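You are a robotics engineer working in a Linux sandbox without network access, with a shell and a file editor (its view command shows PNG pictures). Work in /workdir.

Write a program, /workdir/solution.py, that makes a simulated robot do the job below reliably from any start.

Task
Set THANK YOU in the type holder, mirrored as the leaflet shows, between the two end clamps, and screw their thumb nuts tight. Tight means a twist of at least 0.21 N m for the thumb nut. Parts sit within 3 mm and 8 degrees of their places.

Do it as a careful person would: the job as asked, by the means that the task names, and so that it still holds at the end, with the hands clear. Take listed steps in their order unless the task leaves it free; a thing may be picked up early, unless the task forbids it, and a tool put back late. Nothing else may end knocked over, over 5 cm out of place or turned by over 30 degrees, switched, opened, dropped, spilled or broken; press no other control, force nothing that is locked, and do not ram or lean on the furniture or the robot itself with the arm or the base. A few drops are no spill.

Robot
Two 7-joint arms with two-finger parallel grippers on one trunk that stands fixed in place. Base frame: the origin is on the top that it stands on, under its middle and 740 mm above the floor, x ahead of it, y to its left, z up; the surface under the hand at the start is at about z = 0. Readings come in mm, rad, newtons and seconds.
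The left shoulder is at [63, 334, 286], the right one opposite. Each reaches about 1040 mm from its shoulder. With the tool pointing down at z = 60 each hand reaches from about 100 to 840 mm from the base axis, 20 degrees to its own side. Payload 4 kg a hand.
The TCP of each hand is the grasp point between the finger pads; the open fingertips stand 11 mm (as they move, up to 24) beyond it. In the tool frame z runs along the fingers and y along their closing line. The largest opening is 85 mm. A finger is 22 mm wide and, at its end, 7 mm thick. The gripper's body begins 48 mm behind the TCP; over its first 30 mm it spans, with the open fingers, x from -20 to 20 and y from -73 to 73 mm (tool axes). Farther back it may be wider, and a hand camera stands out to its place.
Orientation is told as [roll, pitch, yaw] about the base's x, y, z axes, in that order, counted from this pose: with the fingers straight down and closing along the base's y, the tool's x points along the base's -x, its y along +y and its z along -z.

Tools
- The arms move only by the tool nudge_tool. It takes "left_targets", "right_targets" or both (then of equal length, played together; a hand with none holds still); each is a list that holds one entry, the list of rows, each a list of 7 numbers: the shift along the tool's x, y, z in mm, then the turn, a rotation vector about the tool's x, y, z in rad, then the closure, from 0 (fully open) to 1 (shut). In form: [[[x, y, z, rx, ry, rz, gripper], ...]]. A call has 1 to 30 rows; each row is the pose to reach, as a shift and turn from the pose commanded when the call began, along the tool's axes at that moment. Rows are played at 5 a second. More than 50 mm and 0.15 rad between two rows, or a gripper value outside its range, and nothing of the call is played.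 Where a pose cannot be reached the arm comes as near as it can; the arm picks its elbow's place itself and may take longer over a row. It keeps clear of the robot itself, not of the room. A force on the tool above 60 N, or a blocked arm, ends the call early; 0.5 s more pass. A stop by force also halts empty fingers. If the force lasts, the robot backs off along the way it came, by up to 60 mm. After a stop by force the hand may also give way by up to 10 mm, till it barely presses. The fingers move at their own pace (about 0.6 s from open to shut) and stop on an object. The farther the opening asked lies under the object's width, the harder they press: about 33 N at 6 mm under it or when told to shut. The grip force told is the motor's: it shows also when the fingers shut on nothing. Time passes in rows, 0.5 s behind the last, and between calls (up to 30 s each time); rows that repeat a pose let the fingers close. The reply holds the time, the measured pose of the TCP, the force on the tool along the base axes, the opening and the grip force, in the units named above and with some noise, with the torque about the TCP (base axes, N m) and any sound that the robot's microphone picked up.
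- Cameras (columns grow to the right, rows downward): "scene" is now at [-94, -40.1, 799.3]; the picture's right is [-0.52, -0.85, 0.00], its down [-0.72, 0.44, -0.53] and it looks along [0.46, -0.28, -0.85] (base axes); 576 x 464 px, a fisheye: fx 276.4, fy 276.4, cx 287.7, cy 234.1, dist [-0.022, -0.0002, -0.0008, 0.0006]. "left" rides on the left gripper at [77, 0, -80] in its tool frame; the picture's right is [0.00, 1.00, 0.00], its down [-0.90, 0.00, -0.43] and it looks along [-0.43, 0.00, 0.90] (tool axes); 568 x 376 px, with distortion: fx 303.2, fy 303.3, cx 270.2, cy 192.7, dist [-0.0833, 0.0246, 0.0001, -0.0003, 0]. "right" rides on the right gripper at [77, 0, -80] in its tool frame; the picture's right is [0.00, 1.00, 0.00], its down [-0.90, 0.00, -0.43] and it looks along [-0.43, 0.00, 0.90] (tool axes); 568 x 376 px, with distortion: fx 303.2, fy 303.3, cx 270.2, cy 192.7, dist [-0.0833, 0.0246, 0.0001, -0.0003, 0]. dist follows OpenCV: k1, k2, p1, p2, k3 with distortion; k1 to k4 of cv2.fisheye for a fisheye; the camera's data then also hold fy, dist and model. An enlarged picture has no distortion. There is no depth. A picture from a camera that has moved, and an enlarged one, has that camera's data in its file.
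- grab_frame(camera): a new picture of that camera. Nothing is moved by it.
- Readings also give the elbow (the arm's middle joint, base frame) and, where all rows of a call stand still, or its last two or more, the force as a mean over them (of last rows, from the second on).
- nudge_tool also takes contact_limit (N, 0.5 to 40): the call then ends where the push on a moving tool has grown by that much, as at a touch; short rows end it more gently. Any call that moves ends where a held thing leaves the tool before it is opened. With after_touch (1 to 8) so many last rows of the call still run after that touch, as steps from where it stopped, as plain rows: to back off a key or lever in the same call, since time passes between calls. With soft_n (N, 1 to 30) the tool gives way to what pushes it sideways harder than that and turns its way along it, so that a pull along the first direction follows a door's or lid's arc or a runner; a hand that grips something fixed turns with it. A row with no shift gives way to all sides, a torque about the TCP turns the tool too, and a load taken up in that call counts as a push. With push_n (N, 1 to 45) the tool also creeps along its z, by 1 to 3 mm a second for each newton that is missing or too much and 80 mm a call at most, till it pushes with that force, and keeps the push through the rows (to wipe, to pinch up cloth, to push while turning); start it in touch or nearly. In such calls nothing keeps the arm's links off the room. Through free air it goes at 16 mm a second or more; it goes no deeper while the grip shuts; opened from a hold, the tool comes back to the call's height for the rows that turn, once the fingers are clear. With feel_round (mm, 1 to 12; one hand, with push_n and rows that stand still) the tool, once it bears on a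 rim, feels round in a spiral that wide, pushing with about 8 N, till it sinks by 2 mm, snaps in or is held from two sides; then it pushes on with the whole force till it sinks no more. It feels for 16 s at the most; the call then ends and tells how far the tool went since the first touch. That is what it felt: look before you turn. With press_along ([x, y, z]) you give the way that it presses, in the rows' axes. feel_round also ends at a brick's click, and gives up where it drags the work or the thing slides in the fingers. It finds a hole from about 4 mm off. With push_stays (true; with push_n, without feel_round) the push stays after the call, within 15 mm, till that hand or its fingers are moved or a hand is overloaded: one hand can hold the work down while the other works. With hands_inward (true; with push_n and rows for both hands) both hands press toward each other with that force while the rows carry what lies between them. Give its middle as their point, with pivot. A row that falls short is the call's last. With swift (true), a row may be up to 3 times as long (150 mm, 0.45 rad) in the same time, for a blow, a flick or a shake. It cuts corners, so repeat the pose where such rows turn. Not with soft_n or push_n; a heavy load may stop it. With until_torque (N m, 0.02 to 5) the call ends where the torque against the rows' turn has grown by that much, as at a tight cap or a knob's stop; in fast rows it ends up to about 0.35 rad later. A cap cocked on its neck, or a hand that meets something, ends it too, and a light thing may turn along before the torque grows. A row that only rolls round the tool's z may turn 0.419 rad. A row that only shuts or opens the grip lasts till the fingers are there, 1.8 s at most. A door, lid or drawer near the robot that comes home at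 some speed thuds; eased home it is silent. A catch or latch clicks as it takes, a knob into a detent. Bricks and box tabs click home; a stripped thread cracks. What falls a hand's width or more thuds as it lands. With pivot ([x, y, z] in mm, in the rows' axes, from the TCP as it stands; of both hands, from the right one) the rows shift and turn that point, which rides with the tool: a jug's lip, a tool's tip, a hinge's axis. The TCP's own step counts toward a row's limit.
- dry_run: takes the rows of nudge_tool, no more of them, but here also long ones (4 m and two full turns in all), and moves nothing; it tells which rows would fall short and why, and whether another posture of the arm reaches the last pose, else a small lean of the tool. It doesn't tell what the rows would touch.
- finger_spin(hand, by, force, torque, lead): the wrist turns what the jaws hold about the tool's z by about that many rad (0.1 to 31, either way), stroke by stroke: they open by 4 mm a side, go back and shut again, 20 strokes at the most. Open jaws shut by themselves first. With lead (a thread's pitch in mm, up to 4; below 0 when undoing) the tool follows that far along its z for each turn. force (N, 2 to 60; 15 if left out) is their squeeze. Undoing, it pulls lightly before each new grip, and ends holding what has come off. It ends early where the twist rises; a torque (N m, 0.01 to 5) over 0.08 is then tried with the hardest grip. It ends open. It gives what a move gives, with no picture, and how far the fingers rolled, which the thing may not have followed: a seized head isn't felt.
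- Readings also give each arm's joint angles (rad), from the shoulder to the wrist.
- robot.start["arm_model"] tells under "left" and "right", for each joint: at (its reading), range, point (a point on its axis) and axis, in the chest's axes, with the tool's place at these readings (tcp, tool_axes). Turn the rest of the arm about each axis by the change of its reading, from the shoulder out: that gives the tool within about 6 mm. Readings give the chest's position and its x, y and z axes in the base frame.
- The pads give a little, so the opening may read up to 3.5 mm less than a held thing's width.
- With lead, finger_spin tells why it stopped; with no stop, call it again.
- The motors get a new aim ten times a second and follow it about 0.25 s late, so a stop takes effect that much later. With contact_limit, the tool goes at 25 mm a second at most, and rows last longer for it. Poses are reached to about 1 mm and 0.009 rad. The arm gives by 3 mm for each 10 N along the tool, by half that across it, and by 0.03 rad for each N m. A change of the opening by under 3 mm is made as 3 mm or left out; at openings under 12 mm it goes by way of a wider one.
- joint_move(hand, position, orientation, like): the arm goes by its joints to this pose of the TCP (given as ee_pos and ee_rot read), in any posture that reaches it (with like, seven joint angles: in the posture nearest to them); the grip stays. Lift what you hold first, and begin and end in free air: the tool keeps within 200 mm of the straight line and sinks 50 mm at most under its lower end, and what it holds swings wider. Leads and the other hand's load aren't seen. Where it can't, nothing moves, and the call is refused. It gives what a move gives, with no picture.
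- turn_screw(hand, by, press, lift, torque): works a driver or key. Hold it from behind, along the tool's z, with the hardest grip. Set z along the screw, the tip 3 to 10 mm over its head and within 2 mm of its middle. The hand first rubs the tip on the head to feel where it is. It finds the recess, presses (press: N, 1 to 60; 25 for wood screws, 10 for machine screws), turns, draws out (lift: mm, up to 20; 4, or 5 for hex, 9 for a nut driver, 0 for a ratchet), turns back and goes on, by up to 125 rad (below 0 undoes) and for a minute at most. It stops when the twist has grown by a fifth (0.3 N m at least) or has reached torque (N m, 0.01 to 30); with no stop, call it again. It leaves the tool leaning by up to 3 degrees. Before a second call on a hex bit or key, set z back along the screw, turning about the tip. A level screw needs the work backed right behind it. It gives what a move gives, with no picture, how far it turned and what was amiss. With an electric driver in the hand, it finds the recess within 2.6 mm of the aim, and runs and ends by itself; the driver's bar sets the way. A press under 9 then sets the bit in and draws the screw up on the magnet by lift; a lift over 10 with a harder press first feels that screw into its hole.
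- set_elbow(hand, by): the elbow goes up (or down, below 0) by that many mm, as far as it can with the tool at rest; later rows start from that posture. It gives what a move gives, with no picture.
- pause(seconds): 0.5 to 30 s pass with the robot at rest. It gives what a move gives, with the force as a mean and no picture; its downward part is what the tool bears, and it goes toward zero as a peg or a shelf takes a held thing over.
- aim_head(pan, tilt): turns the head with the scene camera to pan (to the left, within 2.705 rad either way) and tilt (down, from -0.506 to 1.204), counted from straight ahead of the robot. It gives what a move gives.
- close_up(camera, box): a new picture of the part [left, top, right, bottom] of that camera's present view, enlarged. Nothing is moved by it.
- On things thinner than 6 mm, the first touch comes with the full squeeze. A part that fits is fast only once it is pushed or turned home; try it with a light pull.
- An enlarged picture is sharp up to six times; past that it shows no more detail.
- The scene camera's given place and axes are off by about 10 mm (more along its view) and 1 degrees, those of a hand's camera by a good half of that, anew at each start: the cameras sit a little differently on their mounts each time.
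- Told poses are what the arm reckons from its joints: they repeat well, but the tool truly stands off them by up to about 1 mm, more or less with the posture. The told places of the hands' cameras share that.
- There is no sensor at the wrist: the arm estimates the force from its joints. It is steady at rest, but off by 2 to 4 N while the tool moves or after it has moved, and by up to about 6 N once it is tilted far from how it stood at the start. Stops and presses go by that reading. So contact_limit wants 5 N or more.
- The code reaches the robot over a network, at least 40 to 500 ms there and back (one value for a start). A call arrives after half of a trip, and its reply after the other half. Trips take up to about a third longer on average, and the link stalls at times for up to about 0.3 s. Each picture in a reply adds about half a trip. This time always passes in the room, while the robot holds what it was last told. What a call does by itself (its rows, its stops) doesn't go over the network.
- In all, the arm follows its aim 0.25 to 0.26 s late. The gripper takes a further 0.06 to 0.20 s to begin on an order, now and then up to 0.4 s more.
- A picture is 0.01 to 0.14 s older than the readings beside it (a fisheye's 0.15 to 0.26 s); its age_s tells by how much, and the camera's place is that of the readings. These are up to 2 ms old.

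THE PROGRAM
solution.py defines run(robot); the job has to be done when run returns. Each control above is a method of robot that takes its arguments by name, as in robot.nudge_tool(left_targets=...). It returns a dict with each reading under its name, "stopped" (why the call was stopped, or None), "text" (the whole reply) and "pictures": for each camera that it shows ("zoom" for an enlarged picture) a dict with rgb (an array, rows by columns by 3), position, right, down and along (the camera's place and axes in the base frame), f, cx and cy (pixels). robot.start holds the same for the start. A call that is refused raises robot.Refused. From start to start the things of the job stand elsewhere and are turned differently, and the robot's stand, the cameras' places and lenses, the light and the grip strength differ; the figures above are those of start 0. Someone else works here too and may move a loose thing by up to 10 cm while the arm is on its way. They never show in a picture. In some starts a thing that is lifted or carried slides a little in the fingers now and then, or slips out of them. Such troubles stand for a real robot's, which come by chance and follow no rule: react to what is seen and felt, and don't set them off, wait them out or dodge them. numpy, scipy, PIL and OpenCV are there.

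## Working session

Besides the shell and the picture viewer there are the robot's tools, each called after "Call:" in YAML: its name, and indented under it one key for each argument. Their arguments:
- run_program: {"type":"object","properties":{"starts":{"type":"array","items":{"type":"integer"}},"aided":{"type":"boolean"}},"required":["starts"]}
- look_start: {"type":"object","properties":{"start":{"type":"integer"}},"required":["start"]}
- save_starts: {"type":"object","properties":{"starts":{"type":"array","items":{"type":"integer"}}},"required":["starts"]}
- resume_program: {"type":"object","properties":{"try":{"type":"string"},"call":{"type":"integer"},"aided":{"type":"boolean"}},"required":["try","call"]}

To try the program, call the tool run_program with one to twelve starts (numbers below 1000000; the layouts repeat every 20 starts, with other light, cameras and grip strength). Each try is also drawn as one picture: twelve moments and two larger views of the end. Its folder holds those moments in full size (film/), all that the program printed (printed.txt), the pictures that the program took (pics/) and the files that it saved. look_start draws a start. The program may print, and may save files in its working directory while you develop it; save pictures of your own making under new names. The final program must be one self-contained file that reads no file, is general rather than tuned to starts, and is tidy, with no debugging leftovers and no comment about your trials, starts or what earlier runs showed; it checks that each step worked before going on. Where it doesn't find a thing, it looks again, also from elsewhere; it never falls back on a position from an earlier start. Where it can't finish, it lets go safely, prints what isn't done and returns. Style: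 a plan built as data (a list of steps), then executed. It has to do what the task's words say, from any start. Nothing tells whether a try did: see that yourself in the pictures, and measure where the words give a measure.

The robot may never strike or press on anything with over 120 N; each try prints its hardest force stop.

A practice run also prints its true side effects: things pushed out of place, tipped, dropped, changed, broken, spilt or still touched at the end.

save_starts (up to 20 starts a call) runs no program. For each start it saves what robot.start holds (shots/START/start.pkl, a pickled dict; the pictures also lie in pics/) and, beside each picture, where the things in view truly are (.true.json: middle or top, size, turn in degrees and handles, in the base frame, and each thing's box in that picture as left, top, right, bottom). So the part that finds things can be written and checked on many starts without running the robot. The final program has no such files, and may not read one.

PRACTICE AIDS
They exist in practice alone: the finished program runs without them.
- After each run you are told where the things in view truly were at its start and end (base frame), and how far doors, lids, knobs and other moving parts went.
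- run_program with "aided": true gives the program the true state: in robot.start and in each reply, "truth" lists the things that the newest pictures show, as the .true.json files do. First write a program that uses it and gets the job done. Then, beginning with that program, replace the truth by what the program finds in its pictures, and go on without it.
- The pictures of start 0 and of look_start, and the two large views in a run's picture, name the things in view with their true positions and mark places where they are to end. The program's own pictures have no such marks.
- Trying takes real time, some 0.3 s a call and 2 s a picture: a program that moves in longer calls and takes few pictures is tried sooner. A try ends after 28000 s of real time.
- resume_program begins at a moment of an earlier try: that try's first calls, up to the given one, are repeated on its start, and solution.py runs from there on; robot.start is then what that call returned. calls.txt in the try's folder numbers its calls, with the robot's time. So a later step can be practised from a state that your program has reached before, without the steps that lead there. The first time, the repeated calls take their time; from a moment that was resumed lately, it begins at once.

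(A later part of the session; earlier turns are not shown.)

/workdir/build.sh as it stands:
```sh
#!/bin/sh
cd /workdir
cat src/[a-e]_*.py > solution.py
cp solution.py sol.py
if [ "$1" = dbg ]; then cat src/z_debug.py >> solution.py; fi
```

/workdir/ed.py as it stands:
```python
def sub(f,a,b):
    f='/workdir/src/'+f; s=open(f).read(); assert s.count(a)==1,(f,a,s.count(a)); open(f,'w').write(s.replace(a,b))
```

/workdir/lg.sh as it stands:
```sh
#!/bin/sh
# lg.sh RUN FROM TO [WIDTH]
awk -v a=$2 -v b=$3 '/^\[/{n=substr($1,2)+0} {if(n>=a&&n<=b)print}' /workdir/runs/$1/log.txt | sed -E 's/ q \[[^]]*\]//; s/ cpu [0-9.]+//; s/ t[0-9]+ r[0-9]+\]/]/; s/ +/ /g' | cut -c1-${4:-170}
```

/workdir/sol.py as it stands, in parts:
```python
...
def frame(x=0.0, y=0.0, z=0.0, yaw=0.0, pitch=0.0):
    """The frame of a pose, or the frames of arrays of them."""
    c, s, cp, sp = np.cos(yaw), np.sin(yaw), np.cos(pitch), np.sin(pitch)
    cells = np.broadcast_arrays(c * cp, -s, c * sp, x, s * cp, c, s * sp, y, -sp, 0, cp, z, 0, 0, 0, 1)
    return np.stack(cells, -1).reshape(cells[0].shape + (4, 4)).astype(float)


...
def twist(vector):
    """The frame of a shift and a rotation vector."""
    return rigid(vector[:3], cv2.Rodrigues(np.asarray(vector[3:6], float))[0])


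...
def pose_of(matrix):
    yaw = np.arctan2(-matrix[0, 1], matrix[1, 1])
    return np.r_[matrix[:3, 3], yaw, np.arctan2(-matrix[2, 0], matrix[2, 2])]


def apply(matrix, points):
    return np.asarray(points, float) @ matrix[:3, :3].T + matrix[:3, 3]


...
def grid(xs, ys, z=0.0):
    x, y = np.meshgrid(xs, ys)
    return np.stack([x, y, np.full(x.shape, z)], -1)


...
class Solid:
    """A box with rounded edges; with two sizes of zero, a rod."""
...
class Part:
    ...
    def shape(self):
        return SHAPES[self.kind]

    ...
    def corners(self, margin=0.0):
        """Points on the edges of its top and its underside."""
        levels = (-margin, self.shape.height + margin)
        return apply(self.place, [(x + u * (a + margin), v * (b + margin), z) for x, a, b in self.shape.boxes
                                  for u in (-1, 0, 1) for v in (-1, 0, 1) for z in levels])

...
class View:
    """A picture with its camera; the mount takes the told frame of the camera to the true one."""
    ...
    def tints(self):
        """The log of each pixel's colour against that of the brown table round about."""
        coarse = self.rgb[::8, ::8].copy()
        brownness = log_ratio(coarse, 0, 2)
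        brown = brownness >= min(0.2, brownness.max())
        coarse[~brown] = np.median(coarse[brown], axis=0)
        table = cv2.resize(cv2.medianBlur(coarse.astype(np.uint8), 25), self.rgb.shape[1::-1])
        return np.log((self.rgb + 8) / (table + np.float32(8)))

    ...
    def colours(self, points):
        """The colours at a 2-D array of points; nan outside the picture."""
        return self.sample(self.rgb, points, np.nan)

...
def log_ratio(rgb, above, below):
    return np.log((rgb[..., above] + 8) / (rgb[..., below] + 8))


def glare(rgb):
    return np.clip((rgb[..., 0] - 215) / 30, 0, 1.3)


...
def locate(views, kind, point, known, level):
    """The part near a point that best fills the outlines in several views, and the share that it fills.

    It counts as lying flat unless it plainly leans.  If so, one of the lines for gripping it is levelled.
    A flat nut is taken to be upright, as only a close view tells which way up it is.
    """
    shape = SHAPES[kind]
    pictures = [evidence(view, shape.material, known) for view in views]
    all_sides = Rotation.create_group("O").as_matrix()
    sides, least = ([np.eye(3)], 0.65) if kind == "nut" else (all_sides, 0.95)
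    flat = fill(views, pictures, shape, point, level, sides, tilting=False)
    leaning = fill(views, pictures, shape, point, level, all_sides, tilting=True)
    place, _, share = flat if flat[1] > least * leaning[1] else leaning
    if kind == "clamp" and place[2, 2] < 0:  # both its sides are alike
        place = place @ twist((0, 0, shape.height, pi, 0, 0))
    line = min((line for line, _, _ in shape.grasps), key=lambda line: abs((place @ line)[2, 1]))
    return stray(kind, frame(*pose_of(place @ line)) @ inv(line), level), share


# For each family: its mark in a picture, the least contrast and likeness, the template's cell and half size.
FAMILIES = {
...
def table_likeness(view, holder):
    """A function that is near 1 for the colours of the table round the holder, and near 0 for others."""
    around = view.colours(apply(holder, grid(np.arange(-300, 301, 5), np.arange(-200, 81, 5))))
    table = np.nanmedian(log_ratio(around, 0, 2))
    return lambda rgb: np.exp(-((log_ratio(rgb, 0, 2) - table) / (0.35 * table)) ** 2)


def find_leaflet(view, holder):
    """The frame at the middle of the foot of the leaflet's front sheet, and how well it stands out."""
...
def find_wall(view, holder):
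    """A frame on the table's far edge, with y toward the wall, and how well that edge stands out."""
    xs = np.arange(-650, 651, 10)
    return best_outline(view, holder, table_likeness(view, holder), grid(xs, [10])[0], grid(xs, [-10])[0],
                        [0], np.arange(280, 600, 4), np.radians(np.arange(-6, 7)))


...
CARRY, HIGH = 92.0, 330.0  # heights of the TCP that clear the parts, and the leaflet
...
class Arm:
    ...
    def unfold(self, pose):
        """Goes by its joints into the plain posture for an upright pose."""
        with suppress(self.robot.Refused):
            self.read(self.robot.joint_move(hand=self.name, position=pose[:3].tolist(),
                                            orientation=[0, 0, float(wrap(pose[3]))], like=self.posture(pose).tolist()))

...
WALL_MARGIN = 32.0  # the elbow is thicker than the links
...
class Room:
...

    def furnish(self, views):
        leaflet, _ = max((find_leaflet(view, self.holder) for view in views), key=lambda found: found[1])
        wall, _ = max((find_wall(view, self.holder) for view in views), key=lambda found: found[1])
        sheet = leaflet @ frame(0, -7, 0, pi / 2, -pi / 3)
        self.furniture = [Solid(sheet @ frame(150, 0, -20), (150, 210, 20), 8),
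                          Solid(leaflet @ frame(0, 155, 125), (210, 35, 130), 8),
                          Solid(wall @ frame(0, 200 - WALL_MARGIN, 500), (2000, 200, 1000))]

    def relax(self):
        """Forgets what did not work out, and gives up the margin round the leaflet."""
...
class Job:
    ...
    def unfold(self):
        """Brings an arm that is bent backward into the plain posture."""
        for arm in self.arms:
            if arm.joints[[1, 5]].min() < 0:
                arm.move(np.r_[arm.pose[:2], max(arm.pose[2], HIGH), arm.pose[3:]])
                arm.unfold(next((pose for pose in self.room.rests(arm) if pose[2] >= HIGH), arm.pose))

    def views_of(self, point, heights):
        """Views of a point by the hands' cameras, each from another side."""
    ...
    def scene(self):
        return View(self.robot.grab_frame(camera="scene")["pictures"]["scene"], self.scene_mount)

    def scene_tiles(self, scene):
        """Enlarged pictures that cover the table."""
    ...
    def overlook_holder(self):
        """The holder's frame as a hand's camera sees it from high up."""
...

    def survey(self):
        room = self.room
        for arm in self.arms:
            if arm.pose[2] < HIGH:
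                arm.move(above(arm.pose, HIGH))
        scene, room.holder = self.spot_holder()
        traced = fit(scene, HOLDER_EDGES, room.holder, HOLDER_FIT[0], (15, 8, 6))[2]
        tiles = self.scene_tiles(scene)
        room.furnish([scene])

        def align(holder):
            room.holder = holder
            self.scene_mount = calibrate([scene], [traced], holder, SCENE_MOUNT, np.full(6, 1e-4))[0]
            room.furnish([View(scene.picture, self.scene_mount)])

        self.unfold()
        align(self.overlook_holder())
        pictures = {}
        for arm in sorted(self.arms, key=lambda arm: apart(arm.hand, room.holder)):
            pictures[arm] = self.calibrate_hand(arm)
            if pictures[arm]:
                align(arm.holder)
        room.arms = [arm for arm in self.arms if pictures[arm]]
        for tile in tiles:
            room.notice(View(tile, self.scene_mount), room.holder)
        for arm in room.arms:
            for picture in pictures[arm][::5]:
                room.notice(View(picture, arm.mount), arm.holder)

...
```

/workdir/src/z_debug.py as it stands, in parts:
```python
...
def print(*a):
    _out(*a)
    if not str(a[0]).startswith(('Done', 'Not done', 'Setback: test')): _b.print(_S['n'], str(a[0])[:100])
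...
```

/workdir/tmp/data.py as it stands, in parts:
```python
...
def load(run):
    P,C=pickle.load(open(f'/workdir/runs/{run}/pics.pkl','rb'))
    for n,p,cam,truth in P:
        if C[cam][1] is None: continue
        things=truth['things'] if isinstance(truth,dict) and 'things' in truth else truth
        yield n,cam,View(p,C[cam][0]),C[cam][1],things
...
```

```bash
cd /workdir; ./build.sh; export OMP_NUM_THREADS=1; cat > tmp/t_leaf.py <<'E'
import sys,pickle,glob; sys.path.insert(0,'/workdir')
import numpy as np, sol
from sol import *
np.set_printoptions(suppress=True,precision=2,linewidth=200)
def tl2(view, holder):
    around = log_ratio(view.colours(apply(holder, grid(np.arange(-300, 301, 5), np.arange(-200, 81, 5)))), 0, 2)
    table = np.median(around[around >= min(0.2, np.nanmax(around))])
    return lambda rgb: np.exp(-((log_ratio(rgb, 0, 2) - table) / (0.35 * table)) ** 2)
old=sol.table_likeness
def show(view,holder):
    out=''
    for f in (old,tl2):
        sol.table_likeness=f
        l,s=find_leaflet(view,holder); w,t=find_wall(view,holder)
        out+=f"  L {pose_of(inv(holder)@l)[[0,1,3]]} {s:.2f} W {pose_of(inv(holder)@w)[1]:.0f} {t:.2f} |"
    return out
P,M=pickle.load(open('runs/034_start206/pics.pkl','rb'))
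v=View(P[0][1],M['scene'][0]); h=M['scene'][1]
a=log_ratio(v.colours(apply(h, grid(np.arange(-300, 301, 5), np.arange(-200, 81, 5)))),0,2)
print('ratio percentiles',np.nanpercentile(a,[5,25,50,75,95]))
print('034',show(v,h))
import cv2; cv2.imwrite('tmp/m.png',P[0][1]['rgb'][...,::-1])
for run in sys.argv[1:]:
    P,M=pickle.load(open(f'runs/{run}/pics.pkl','rb'))
    n,pic,cam,_=next(p for p in P if p[2]!='scene')
    print(run,n,cam,show(View(pic,M[cam][0]),M[cam][1]))
E
python tmp/t_leaf.py 030_start180 030_start181 030_start182 030_start183 030_start184 030_start185 030_start186 030_start187 028_start158 028_start152
```

```text
ratio percentiles [0.   0.08 0.12 0.5  0.57]
034   L [-255.    266.     -0.18] 0.24 W 596 0.19 |  L [ 30.   182.    -0.03] 0.58 W 404 0.28 |
030_start180 10 left   L [-70. 158.  -0.] 0.78 W 416 0.08 |  L [-70. 158.  -0.] 0.82 W 416 0.08 |
030_start181 12 left   L [-70.   146.     0.03] 0.89 W 280 0.08 |  L [-70.   146.     0.03] 0.90 W 280 0.08 |
030_start182 11 left   L [ 30. 154.   0.] 0.69 W 396 0.12 |  L [ 30. 154.   0.] 0.69 W 384 0.12 |
030_start183 12 right   L [-15.   178.     0.03] 0.53 W 396 0.23 |  L [-15.   178.     0.03] 0.58 W 396 0.23 |
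030_start184 11 left   L [  5. 170.  -0.] 0.78 W 316 0.11 |  L [ -5.   174.    -0.03] 0.84 W 316 0.11 |
030_start185 14 right   L [ -5. 178.   0.] 0.79 W 304 0.09 |  L [ -5. 178.   0.] 0.81 W 304 0.09 |
030_start186 14 left   L [ 20.   174.    -0.03] 0.85 W 292 0.08 |  L [ 20.   174.    -0.03] 0.89 W 292 0.08 |
030_start187 11 right   L [ 25.  158.   -0.1] 0.64 W 384 0.07 |  L [ 25.  158.   -0.1] 0.69 W 384 0.07 |
028_start158 13 left   L [55.   98.    0.05] 0.83 W 392 0.10 |  L [55.   98.    0.05] 0.87 W 392 0.10 |
028_start152 11 right   L [105.   142.     0.05] 0.64 W 416 0.09 |  L [105.   142.     0.05] 0.68 W 416 0.09 |
```

View /workdir/tmp/m.png

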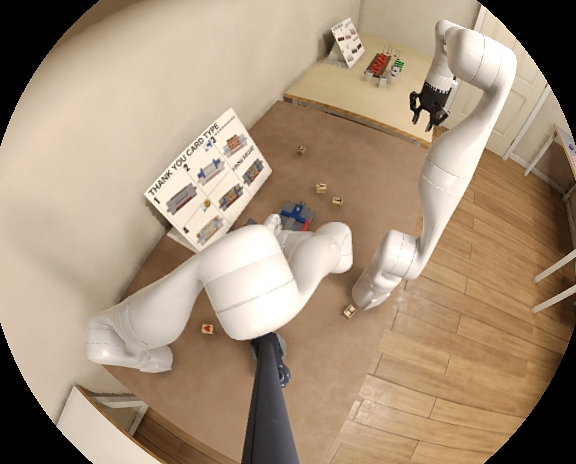

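```bash
cd /workdir; cp sol.py tmp/sol_old.py; PYTHONPATH=. python - <<'E'
from ed import sub
sub('b_vision.py', """        brownness = log_ratio(coarse, 0, 2)
        brown = brownness >= min(0.2, brownness.max())
        coarse[~brown]""", """        brown = is_brown(coarse)
        coarse[~brown]""")
sub('b_vision.py', """def glare(rgb):
""", """def is_brown(rgb):
    \"\"\"Which of the colours may be the table's; the brownest at least.\"\"\"
    brownness = log_ratio(rgb, 0, 2)
    return brownness >= min(0.2, np.nanmax(brownness))


def glare(rgb):
""")
sub('b_vision.py', """    table = np.nanmedian(log_ratio(around, 0, 2))
""", """    table = np.median(log_ratio(around[is_brown(around)], 0, 2))
""")
sub('d_room.py', """    def furnish(self, views):
        leaflet, _ = max(""", """    def furnish(self, views):
        \"\"\"Places the leaflet and the wall as the views show them best.  Returns whether the leaflet is plain.\"\"\"
        leaflet, contrast = max(""")
sub('d_room.py', """                          Solid(wall @ frame(0, 200 - WALL_MARGIN, 500), (2000, 200, 1000))]
""", """                          Solid(wall @ frame(0, 200 - WALL_MARGIN, 500), (2000, 200, 1000))]
        return contrast > 0.45
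""")
sub('e_job.py', """        tiles = self.scene_tiles(scene)
        room.furnish([scene])
""", """        tiles, second_looks = self.scene_tiles(scene), []
        room.furnish([scene])
""")
sub('e_job.py', """            room.furnish([View(scene.picture, self.scene_mount)])

        self.unfold()
        align(self.overlook_holder())
""", """            return room.furnish([View(scene.picture, self.scene_mount),
                                 *(View(view.picture, arm.mount) for arm, view in second_looks)])

        self.unfold()
        if not align(self.overlook_holder()):
            second_looks += itertools.islice(self.views_of(room.holder[:3, 3], [HIGH]), 3)
            align(room.holder)
""")
sub('e_job.py', """    def survey(self):
        room = self.room
""", """    def survey(self):
        \"\"\"Finds the holder, the leaflet and the wall, calibrates the cameras, and lists the parts in sight.\"\"\"
        room = self.room
""")
E
./build.sh; export OMP_NUM_THREADS=1; cat runs/030_start180/pics/000_scene.json | head -c 600; echo; cat > tmp/t_leaf2.py <<'E'
import sys,pickle,glob,json; sys.path[:0]=['/workdir','/workdir/tmp']
import numpy as np, sol, sol_old, cv2
from sol import *
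np.set_printoptions(suppress=True,precision=2,linewidth=200)
seen={}
for f in sorted(glob.glob('runs/0[23]*/pics.pkl'),reverse=True):
    run=f.split('/')[1]
    if int(run[:3])<25 or run.startswith('034'): continue
    s=int(run.split('start')[1])
    if seen.get(s%20,0)>=2: continue
    seen[s%20]=seen.get(s%20,0)+1
    P,M=pickle.load(open(f,'rb'))
    j=json.load(open(f'runs/{run}/pics/000_scene.json')); j=j.get('camera',j)
    j['rgb']=cv2.imread(f'runs/{run}/pics/000_scene.png')[...,::-1]
    out=''
    for m in (sol_old,sol):
        v=m.View(j,M['scene'][0]); h=M['scene'][1]
        l,a=m.find_leaflet(v,h); w,t=m.find_wall(v,h)
        out+=f"  L {pose_of(inv(h)@l)[[0,1,3]]} {a:.2f} W {pose_of(inv(h)@w)[1]:.0f} {t:.2f} |"
    print(s%20,run,out,flush=True)
E
timeout 500 python tmp/t_leaf2.py
```

```text
{"position": [-92.4, -46.8, 804.6], "right": [-0.5692, -0.8222, 0.0], "down": [-0.6644, 0.46, -0.5891], "along": [0.4843, -0.3353, -0.8081], "f": 276.4, "cx": 287.7, "cy": 234.1, "fy": 276.4, "dist": [-0.022, -0.0002, -0.0008, 0.0006], "model": "fisheye", "age_s": 0.197}
6 033_start206   L [ 30.   182.    -0.03] 0.70 W 404 0.26 |  L [ 30.   182.    -0.03] 0.71 W 404 0.28 |
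6 032_start206   L [ 30.   182.    -0.03] 0.70 W 404 0.26 |  L [ 30.   182.    -0.03] 0.71 W 404 0.28 |
5 032_start205   L [ -5. 178.   0.] 0.61 W 396 0.30 |  L [ -0.   174.     0.03] 0.71 W 396 0.36 |
4 032_start204   L [ -5.   174.    -0.03] 0.75 W 400 0.36 |  L [ -5.   174.    -0.03] 0.75 W 400 0.36 |
3 032_start203   L [-10.   174.     0.08] 0.73 W 396 0.42 |  L [-10.   174.     0.05] 0.76 W 396 0.44 |
2 032_start202   L [ 35.   146.     0.03] 0.90 W 392 0.47 |  L [ 35.   146.     0.03] 0.91 W 392 0.48 |
1 032_start201   L [-70.   142.     0.03] 0.96 W 396 0.35 |  L [-70.   142.     0.03] 0.96 W 396 0.36 |
18 032_start198   L [65.   98.    0.08] 0.70 W 396 0.29 |  L [65.   98.    0.08] 0.72 W 396 0.31 |
16 032_start196   L [ 20.   178.    -0.03] 0.75 W 404 0.28 |  L [ 20.   178.    -0.03] 0.78 W 400 0.29 |
11 032_start191   L [-30.   138.    -0.08] 0.92 W 396 0.39 |  L [-30.   138.    -0.08] 0.93 W 392 0.40 |
10 032_start190   L [ -0.   158.    -0.08] 0.71 W 400 0.42 |  L [ -0.   158.    -0.08] 0.72 W 400 0.42 |
0 031_start200   L [-70. 158.   0.] 0.73 W 400 0.35 |  L [-70. 158.   0.] 0.74 W 400 0.36 |
19 031_start199   L [  0.   174.    -0.03] 0.93 W 400 0.40 |  L [  0.   174.    -0.03] 0.95 W 400 0.42 |
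18 031_start198   L [65.   98.    0.08] 0.70 W 396 0.29 |  L [65.   98.    0.08] 0.72 W 396 0.31 |
17 031_start197   L [-60. 158.  -0.] 0.73 W 400 0.26 |  L [-60. 158.  -0.] 0.73 W 396 0.29 |
16 031_start196   L [ 20.   178.    -0.03] 0.76 W 404 0.28 |  L [ 20.   178.    -0.03] 0.78 W 400 0.29 |
14 031_start194   L [  5. 178.   0.] 0.73 W 400 0.37 |  L [  5. 178.   0.] 0.72 W 400 0.38 |
13 031_start193   L [ 30.   182.    -0.03] 0.75 W 404 0.29 |  L [ 30.   182.    -0.03] 0.74 W 404 0.29 |
12 031_start192   L [100.   146.     0.05] 0.74 W 404 0.39 |  L [100.   142.     0.05] 0.72 W 400 0.40 |
11 031_start191   L [-30.   138.    -0.08] 0.92 W 396 0.39 |  L [-30.   138.    -0.08] 0.93 W 392 0.40 |
10 031_start190   L [  0.   158.    -0.08] 0.71 W 400 0.42 |  L [  0.   158.    -0.08] 0.72 W 400 0.42 |
9 030_start189   L [ 35.   142.    -0.03] 0.73 W 400 0.32 |  L [ 30.   142.    -0.05] 0.74 W 400 0.34 |
8 030_start188   L [ -0. 170.  -0.] 0.74 W 400 0.36 |  L [ -0. 170.  -0.] 0.78 W 400 0.37 |
7 030_start187   L [ 30.   154.    -0.08] 0.64 W 400 0.40 |  L [ 30.   154.    -0.08] 0.67 W 400 0.40 |
5 030_start185   L [ -5. 178.   0.] 0.72 W 404 0.31 |  L [ -5. 178.   0.] 0.73 W 404 0.32 |
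4 030_start184   L [  5. 178.  -0.] 0.75 W 404 0.40 |  L [  5. 178.  -0.] 0.75 W 400 0.41 |
3 030_start183   L [-20.   174.     0.05] 0.82 W 392 0.42 |  L [-20.   174.     0.05] 0.81 W 388 0.44 |
2 030_start182   L [ 35.   146.     0.03] 0.88 W 400 0.33 |  L [ 35.   146.     0.03] 0.89 W 400 0.33 |
1 030_start181   L [-75.   138.     0.03] 0.79 W 400 0.43 |  L [-75.   138.     0.03] 0.81 W 400 0.45 |
0 030_start180   L [-70. 158.  -0.] 0.75 W 396 0.42 |  L [-70. 158.  -0.] 0.75 W 396 0.44 |
19 030_start179   L [  0. 174.   0.] 0.87 W 400 0.38 |  L [  0. 174.   0.] 0.88 W 400 0.40 |
7 030_start167   L [ 25.   158.    -0.08] 0.68 W 400 0.34 |  L [ 25.   158.    -0.08] 0.69 W 400 0.35 |
17 029_start177   L [-60. 154.   0.] 0.76 W 400 0.24 |  L [-60. 154.   0.] 0.77 W 396 0.26 |
13 029_start173   L [ 35. 182.  -0.] 0.70 W 404 0.42 |  L [ 35. 182.  -0.] 0.72 W 404 0.41 |
12 029_start172   L [105.   142.     0.05] 0.74 W 400 0.32 |  L [105.   142.     0.05] 0.75 W 400 0.33 |
9 029_start169   L [ 30.   146.    -0.05] 0.70 W 400 0.35 |  L [ 35.   142.    -0.03] 0.72 W 400 0.36 |
8 029_start168   L [ -5.   174.    -0.03] 0.72 W 400 0.35 |  L [ -0.   174.    -0.03] 0.73 W 400 0.36 |
14 028_start154   L [  5. 174.   0.] 0.65 W 396 0.37 |  L [  5. 174.   0.] 0.68 W 396 0.38 |
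```

```bash
cd /workdir; ./build.sh dbg; cat tmp/resume_tail.py >> solution.py
```

```text
(no output)
```

Call:
resume_program:
  try: "032_start206"
  call: 297
  aided: true

```text
start 206: the program ran to its end; ended at 854 s after 183 calls; force stops 0; side effects: none; picture: runs/035_start206/film.png
truly, at the start (base frame, mm): letter t block middle [394.0, -374.0, 14.0], turned 144.0 degrees; letter h block middle [25.0, -254.0, 14.0], turned -155.0 degrees; letter a block middle [387.0, -59.0, 14.0], turned 1.0 degrees; letter n block middle [485.0, -139.0, 14.0], turned 66.0 degrees; letter k block middle [245.0, -325.0, 14.0], turned -121.0 degrees; heart block middle [105.0, 151.0, 14.0], turned 161.0 degrees; letter y block middle [471.0, -345.0, 14.0], turned -24.0 degrees; letter o block middle [127.0, -100.0, 14.0], turned -144.0 degrees; letter u block middle [681.0, -344.0, 14.0], turned -133.0 degrees; heart block middle [253.0, 84.0, 14.0], turned 157.0 degrees; end clamp middle [144.0, 33.0, 5.0], turned 124.0 degrees; end clamp middle [558.0, -514.0, 5.0], turned -74.0 degrees; thumb nut middle [145.0, 241.0, 7.0], turned 153.0 degrees; thumb nut middle [559.0, -360.0, 7.0], turned 176.0 degrees; leaflet middle [543.0, 16.0, 133.0], turned -47.0 degrees
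truly, at the end (base frame, mm): letter t block middle [394.0, -374.0, 14.0], turned 144.0 degrees; letter h block middle [25.0, -254.0, 14.0], turned -155.0 degrees; letter a block middle [355.0, -139.0, 26.0], turned -45.0 degrees; letter n block middle [338.0, -122.0, 26.0], turned -44.0 degrees; letter k block middle [321.0, -104.0, 26.0], turned -45.0 degrees; heart block middle [105.0, 151.0, 14.0], turned 161.0 degrees; letter y block middle [471.0, -345.0, 14.0], turned -24.0 degrees; letter o block middle [127.0, -100.0, 14.0], turned -144.0 degrees; letter u block middle [681.0, -344.0, 14.0], turned -133.0 degrees; heart block middle [253.0, 83.0, 14.0], turned 156.0 degrees; end clamp middle [272.0, -96.0, 17.0], turned 135.0 degrees; end clamp middle [399.0, -223.0, 17.0], turned -45.0 degrees; thumb nut middle [406.0, -230.0, 36.0], turned 128.0 degrees; thumb nut middle [264.0, -89.0, 36.0], turned -92.0 degrees; leaflet middle [543.0, 16.0, 133.0], turned -47.0 degrees
end 183 854.4
```

```bash
cd /workdir; ./lg.sh 035_start206 0 183 230 | grep  'locate\|plan\|EXAM\|SEARCH\|Setback\|Done\|find_\|lower'
```

```text
[1] find_leaflet [ 30. 182. 0. -0.03] 0.58
[1] find_wall [ 0. 404. 0. -0.] 0.28
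[1] SEARCH nut 1
[4] EXAMINE nut [388.62 0.19 14.05]
[13] plan screw the nut at x 100, y 0: left final pick [386.15 -1.58 27.06 0.79 -0. ] put [ 407.15 -228.92 48.96 2.83 -0. ]
[16] EXAMINE nut [386.15 -1.58 7.05]
[31] locate nut 4 views seed [388.38 -0.35 13.72] -> [385.03 -1.46 14.45] z-axis [ 0.35 -0.94 0. ] x-axis [-0.02 -0.01 -1. ] filled 0.44 truth ('thumb nut', [386.0, -3.0, 15.0], -159.0, 90)
[31] plan screw the nut at x 100, y 0: left RELOC pick [385.03 -1.46 34.89 0.35 -0. ] put [ 204.72 -214.31 34.76 0.46 -0.03]
[43] lower ((0, 25), (0, -1)) -> 0.0 part [-0.02 -0.22 0.86 0.2 -0.2 -0.15]
[45] plan screw the nut at x 100, y 0: right RELOC pick [ 214.05 -231.85 29.09 2.03 -0.8 ] put [ 412.47 -492.58 27.12 1.51 0.77]
[50] EXAMINE nut [ 205.19 -214.07 14.32]
[65] locate nut 4 views seed [ 225.4 -205.67 14.02] -> [ 226.13 -203.26 15.01] z-axis [ 0.44 -0.9 0. ] x-axis [-0.13 -0.06 -0.99] filled 0.72 truth ('thumb nut', [225.0, -205.0, 15.0], 26.0, 90)
[65] plan screw the nut at x 100, y 0: left RELOC pick [ 226.13 -203.26 35.45 3.6 0. ] put [ 287.49 -300.18 34.49 3.6 0.14]
[75] lower ((0, 25), (0, -1)) -> 0.3 part [-0.31 0.57 -0.83 -0.13 -0.03 0.13]
[77] plan screw the nut at x 100, y 0: right RELOC pick [ 298.18 -315.12 29.83 2.03 -0.7 ] put [ 454.96 -449.38 25.28 1.51 0.87]
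[82] EXAMINE nut [ 290.09 -298.88 14.26]
[99] locate nut 3 views seed [ 259.4 -311.72 13.96] -> [ 259.18 -313.35 14.78] z-axis [ 0.5 -0.86 0. ] x-axis [-0.56 -0.33 -0.76] filled 0.53 truth ('thumb nut', [260.0, -314.0, 15.0], -154.0, 90)
[99] plan screw the nut at x 100, y 0: left RELOC pick [ 259.18 -313.35 35.22 0.53 -0. ] put [165.7 -9.37 29.97 1.51 -0.71]
[111] lower ((0, 25), (0, -1)) -> -0.2 part [ 0.21 -0.07 -0.15 -0.05 -0.19 -0.07]
[113] plan screw the nut at x 100, y 0: left RELOC pick [184.62 2.76 29.99 3.08 -0.7 ] put [ 88.71 -158.51 25.22 0.46 0.87]
[116] EXAMINE nut [166.5 3.87 14.42]
[129] locate nut 4 views seed [170.11 23.4 14.13] -> [166.66 21.89 15.28] z-axis [ 1. -0.05 -0. ] x-axis [ 0.01 0.22 -0.97] filled 0.59 truth ('thumb nut', [167.0, 21.0, 15.0], -93.0, 90)
[129] plan screw the nut at x 100, y 0: left RELOC pick [166.66 21.89 35.72 1.52 0. ] put [ 39.58 -118.91 34.33 1.51 0.23]
[139] lower ((0, 25), (0, -1)) -> 0.8 part [-0.8 -0.35 -0.23 0.13 0.15 -0.17]
[141] plan screw the nut at x 100, y 0: left RELOC pick [ 57.41 -124.59 29.98 3.08 -0.7 ] put [ 131.16 -200.92 25.19 0.46 0.87]
[156] lower ((0, 25), (0, -1)) -> -0.5 part [-0. 0.03 -0.46 0.1 -0.1 -0.08]
[158] plan screw the nut at x 100, y 0: left final pick [ 117.22 -207.86 27.06 2.03 -0. ] put [ 407.15 -228.92 48.96 2.83 -0. ]
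[172] lower ((0, 17.5), (0, 6.5)) -> 7.3 part [ 0.7 0.15 7.3 0.07 0.07 -0.11]
Done: screw the nut at x 100, y 0.
```

```bash
cd /workdir; PYTHONPATH=. python - <<'E'
from ed import sub
sub('b_vision.py', """        place = place @ twist((0, 0, shape.height, pi, 0, 0))
""", """        place = place @ twist((0, 0, shape.height, pi, 0, 0))
    if kind == "nut":  # it is round, so one line across it is always level, and on its rim its axis is too
        nut = Part(kind, place)
        tilt = pi / 2 if abs(nut.tilt - pi / 2) < 0.15 else nut.tilt
        place = frame(*nut.middle, np.arctan2(place[1, 2], place[0, 2]), tilt) @ frame(z=-shape.height / 2)
""")
E
./build.sh; export OMP_NUM_THREADS=1; cat > tmp/t_rim.py <<'E'
import sys,pickle; sys.path.insert(0,'/workdir')
import numpy as np
from sol import *
np.set_printoptions(suppress=True,precision=2,linewidth=200)
P,M=pickle.load(open('runs/035_start206/pics.pkl','rb'))
for lo,hi,pt in ((17,31,(388,0,14)),(51,65,(225,-205,14)),(83,99,(259,-311,14)),(117,129,(170,23,14))):
    views=[View(p[1],M[p[2]][0]) for p in P if lo<=p[0]<=hi and p[2]!='scene']
    part,share=locate(views,'nut',np.array(pt,float),[],M['left'][1][2,3])
    print(len(views),part.middle,part.place[:3,2],round(share,2),'level lines',[ (round(w,1),round(float((part.place@l)[2,1]),3)) for l,w,_ in part.shape.grasps if abs((part.place@l)[2,1])<0.02], 'lowest',part.corners()[:,2].min().round(2))
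# upright nut
views=[View(p[1],M[p[2]][0]) for p in P if 158<=p[0]<=166 and p[2]!='scene'][:1]
part,share=locate(views*2,'nut',np.array((117,-208,10.)),[],M['left'][1][2,3]); print(part.middle,part.place[:3,2],part.tilt,part.is_plain,share)
E
python tmp/t_rim.py; sed -n '/^def locate/,/^# For each/p' sol.py
```

```text
4 [384.98  -1.8   14.3 ] [ 0.36 -0.93  0.  ] 0.44 level lines [(28.5, 0.0), (28.5, 0.0), (14, 0.0), (14, 0.0)] lowest 0.0
4 [ 226.06 -203.24   14.3 ] [ 0.44 -0.9   0.  ] 0.72 level lines [(28.5, 0.0), (28.5, 0.0), (14, 0.0), (14, 0.0)] lowest 0.0
4 [ 258.94 -313.84   14.3 ] [ 0.51 -0.86  0.  ] 0.57 level lines [(28.5, 0.0), (28.5, 0.0), (14, 0.0), (14, 0.0)] lowest 0.0
4 [166.62  22.04  14.3 ] [ 1.   -0.04  0.  ] 0.59 level lines [(28.5, 0.0), (28.5, 0.0), (14, 0.0), (14, 0.0)] lowest 0.0
[ 117.1  -207.53    7.  ] [0. 0. 1.] 0.0 True 0.7677278215321192
def locate(views, kind, point, known, level):
    """The part near a point that best fills the outlines in several views, and the share that it fills.

    It counts as lying flat unless it plainly leans.  If so, one of the lines for gripping it is levelled.
    A flat nut is taken to be upright, as only a close view tells which way up it is.
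    """
    shape = SHAPES[kind]
    pictures = [evidence(view, shape.material, known) for view in views]
    all_sides = Rotation.create_group("O").as_matrix()
    sides, least = ([np.eye(3)], 0.65) if kind == "nut" else (all_sides, 0.95)
    flat = fill(views, pictures, shape, point, level, sides, tilting=False)
    leaning = fill(views, pictures, shape, point, level, all_sides, tilting=True)
    place, _, share = flat if flat[1] > least * leaning[1] else leaning
    if kind == "clamp" and place[2, 2] < 0:  # both its sides are alike
        place = place @ twist((0, 0, shape.height, pi, 0, 0))
    if kind == "nut":  # it is round, so one line across it is always level, and on its rim its axis is too
        nut = Part(kind, place)
        tilt = pi / 2 if abs(nut.tilt - pi / 2) < 0.15 else nut.tilt
        place = frame(*nut.middle, np.arctan2(place[1, 2], place[0, 2]), tilt) @ frame(z=-shape.height / 2)
    line = min((line for line, _, _ in shape.grasps), key=lambda line: abs((place @ line)[2, 1]))
    return stray(kind, frame(*pose_of(place @ line)) @ inv(line), level), share


# For each family: its mark in a picture, the least contrast and likeness, the template's cell and half size.
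```

```bash
cd /workdir; sed -i 's/^_LIMIT = .*/_LIMIT = 2500; _NOSPIN = False; _DROP = 0/' src/z_debug.py; ./build.sh; cp solution.py tmp/final_a.py; tail -16 solution.py; grep -c '_log\|_Spy' solution.py; ls runs | grep -c 'start2[0-9][0-9]$'; ls runs | grep 'start20[7-9]\|start2[1-9][0-9]$'
```

```text
                with suppress(Setback, self.robot.Refused):
                    self.rest(arm, (pose for pose in self.room.rests(arm) if pose[2] >= HIGH))


def run(robot):
    job = Job(robot)
    try:
        job.survey()
        job.execute(PLAN)
    except (Setback, Impasse, robot.Refused) as reason:
        print(f"Giving up: {reason}.")
    if job.room.holder is not None:
        job.finish()
    for step in PLAN:
        if step not in job.room.placed:
            print(f"Not done: {step}.")
0
10
```

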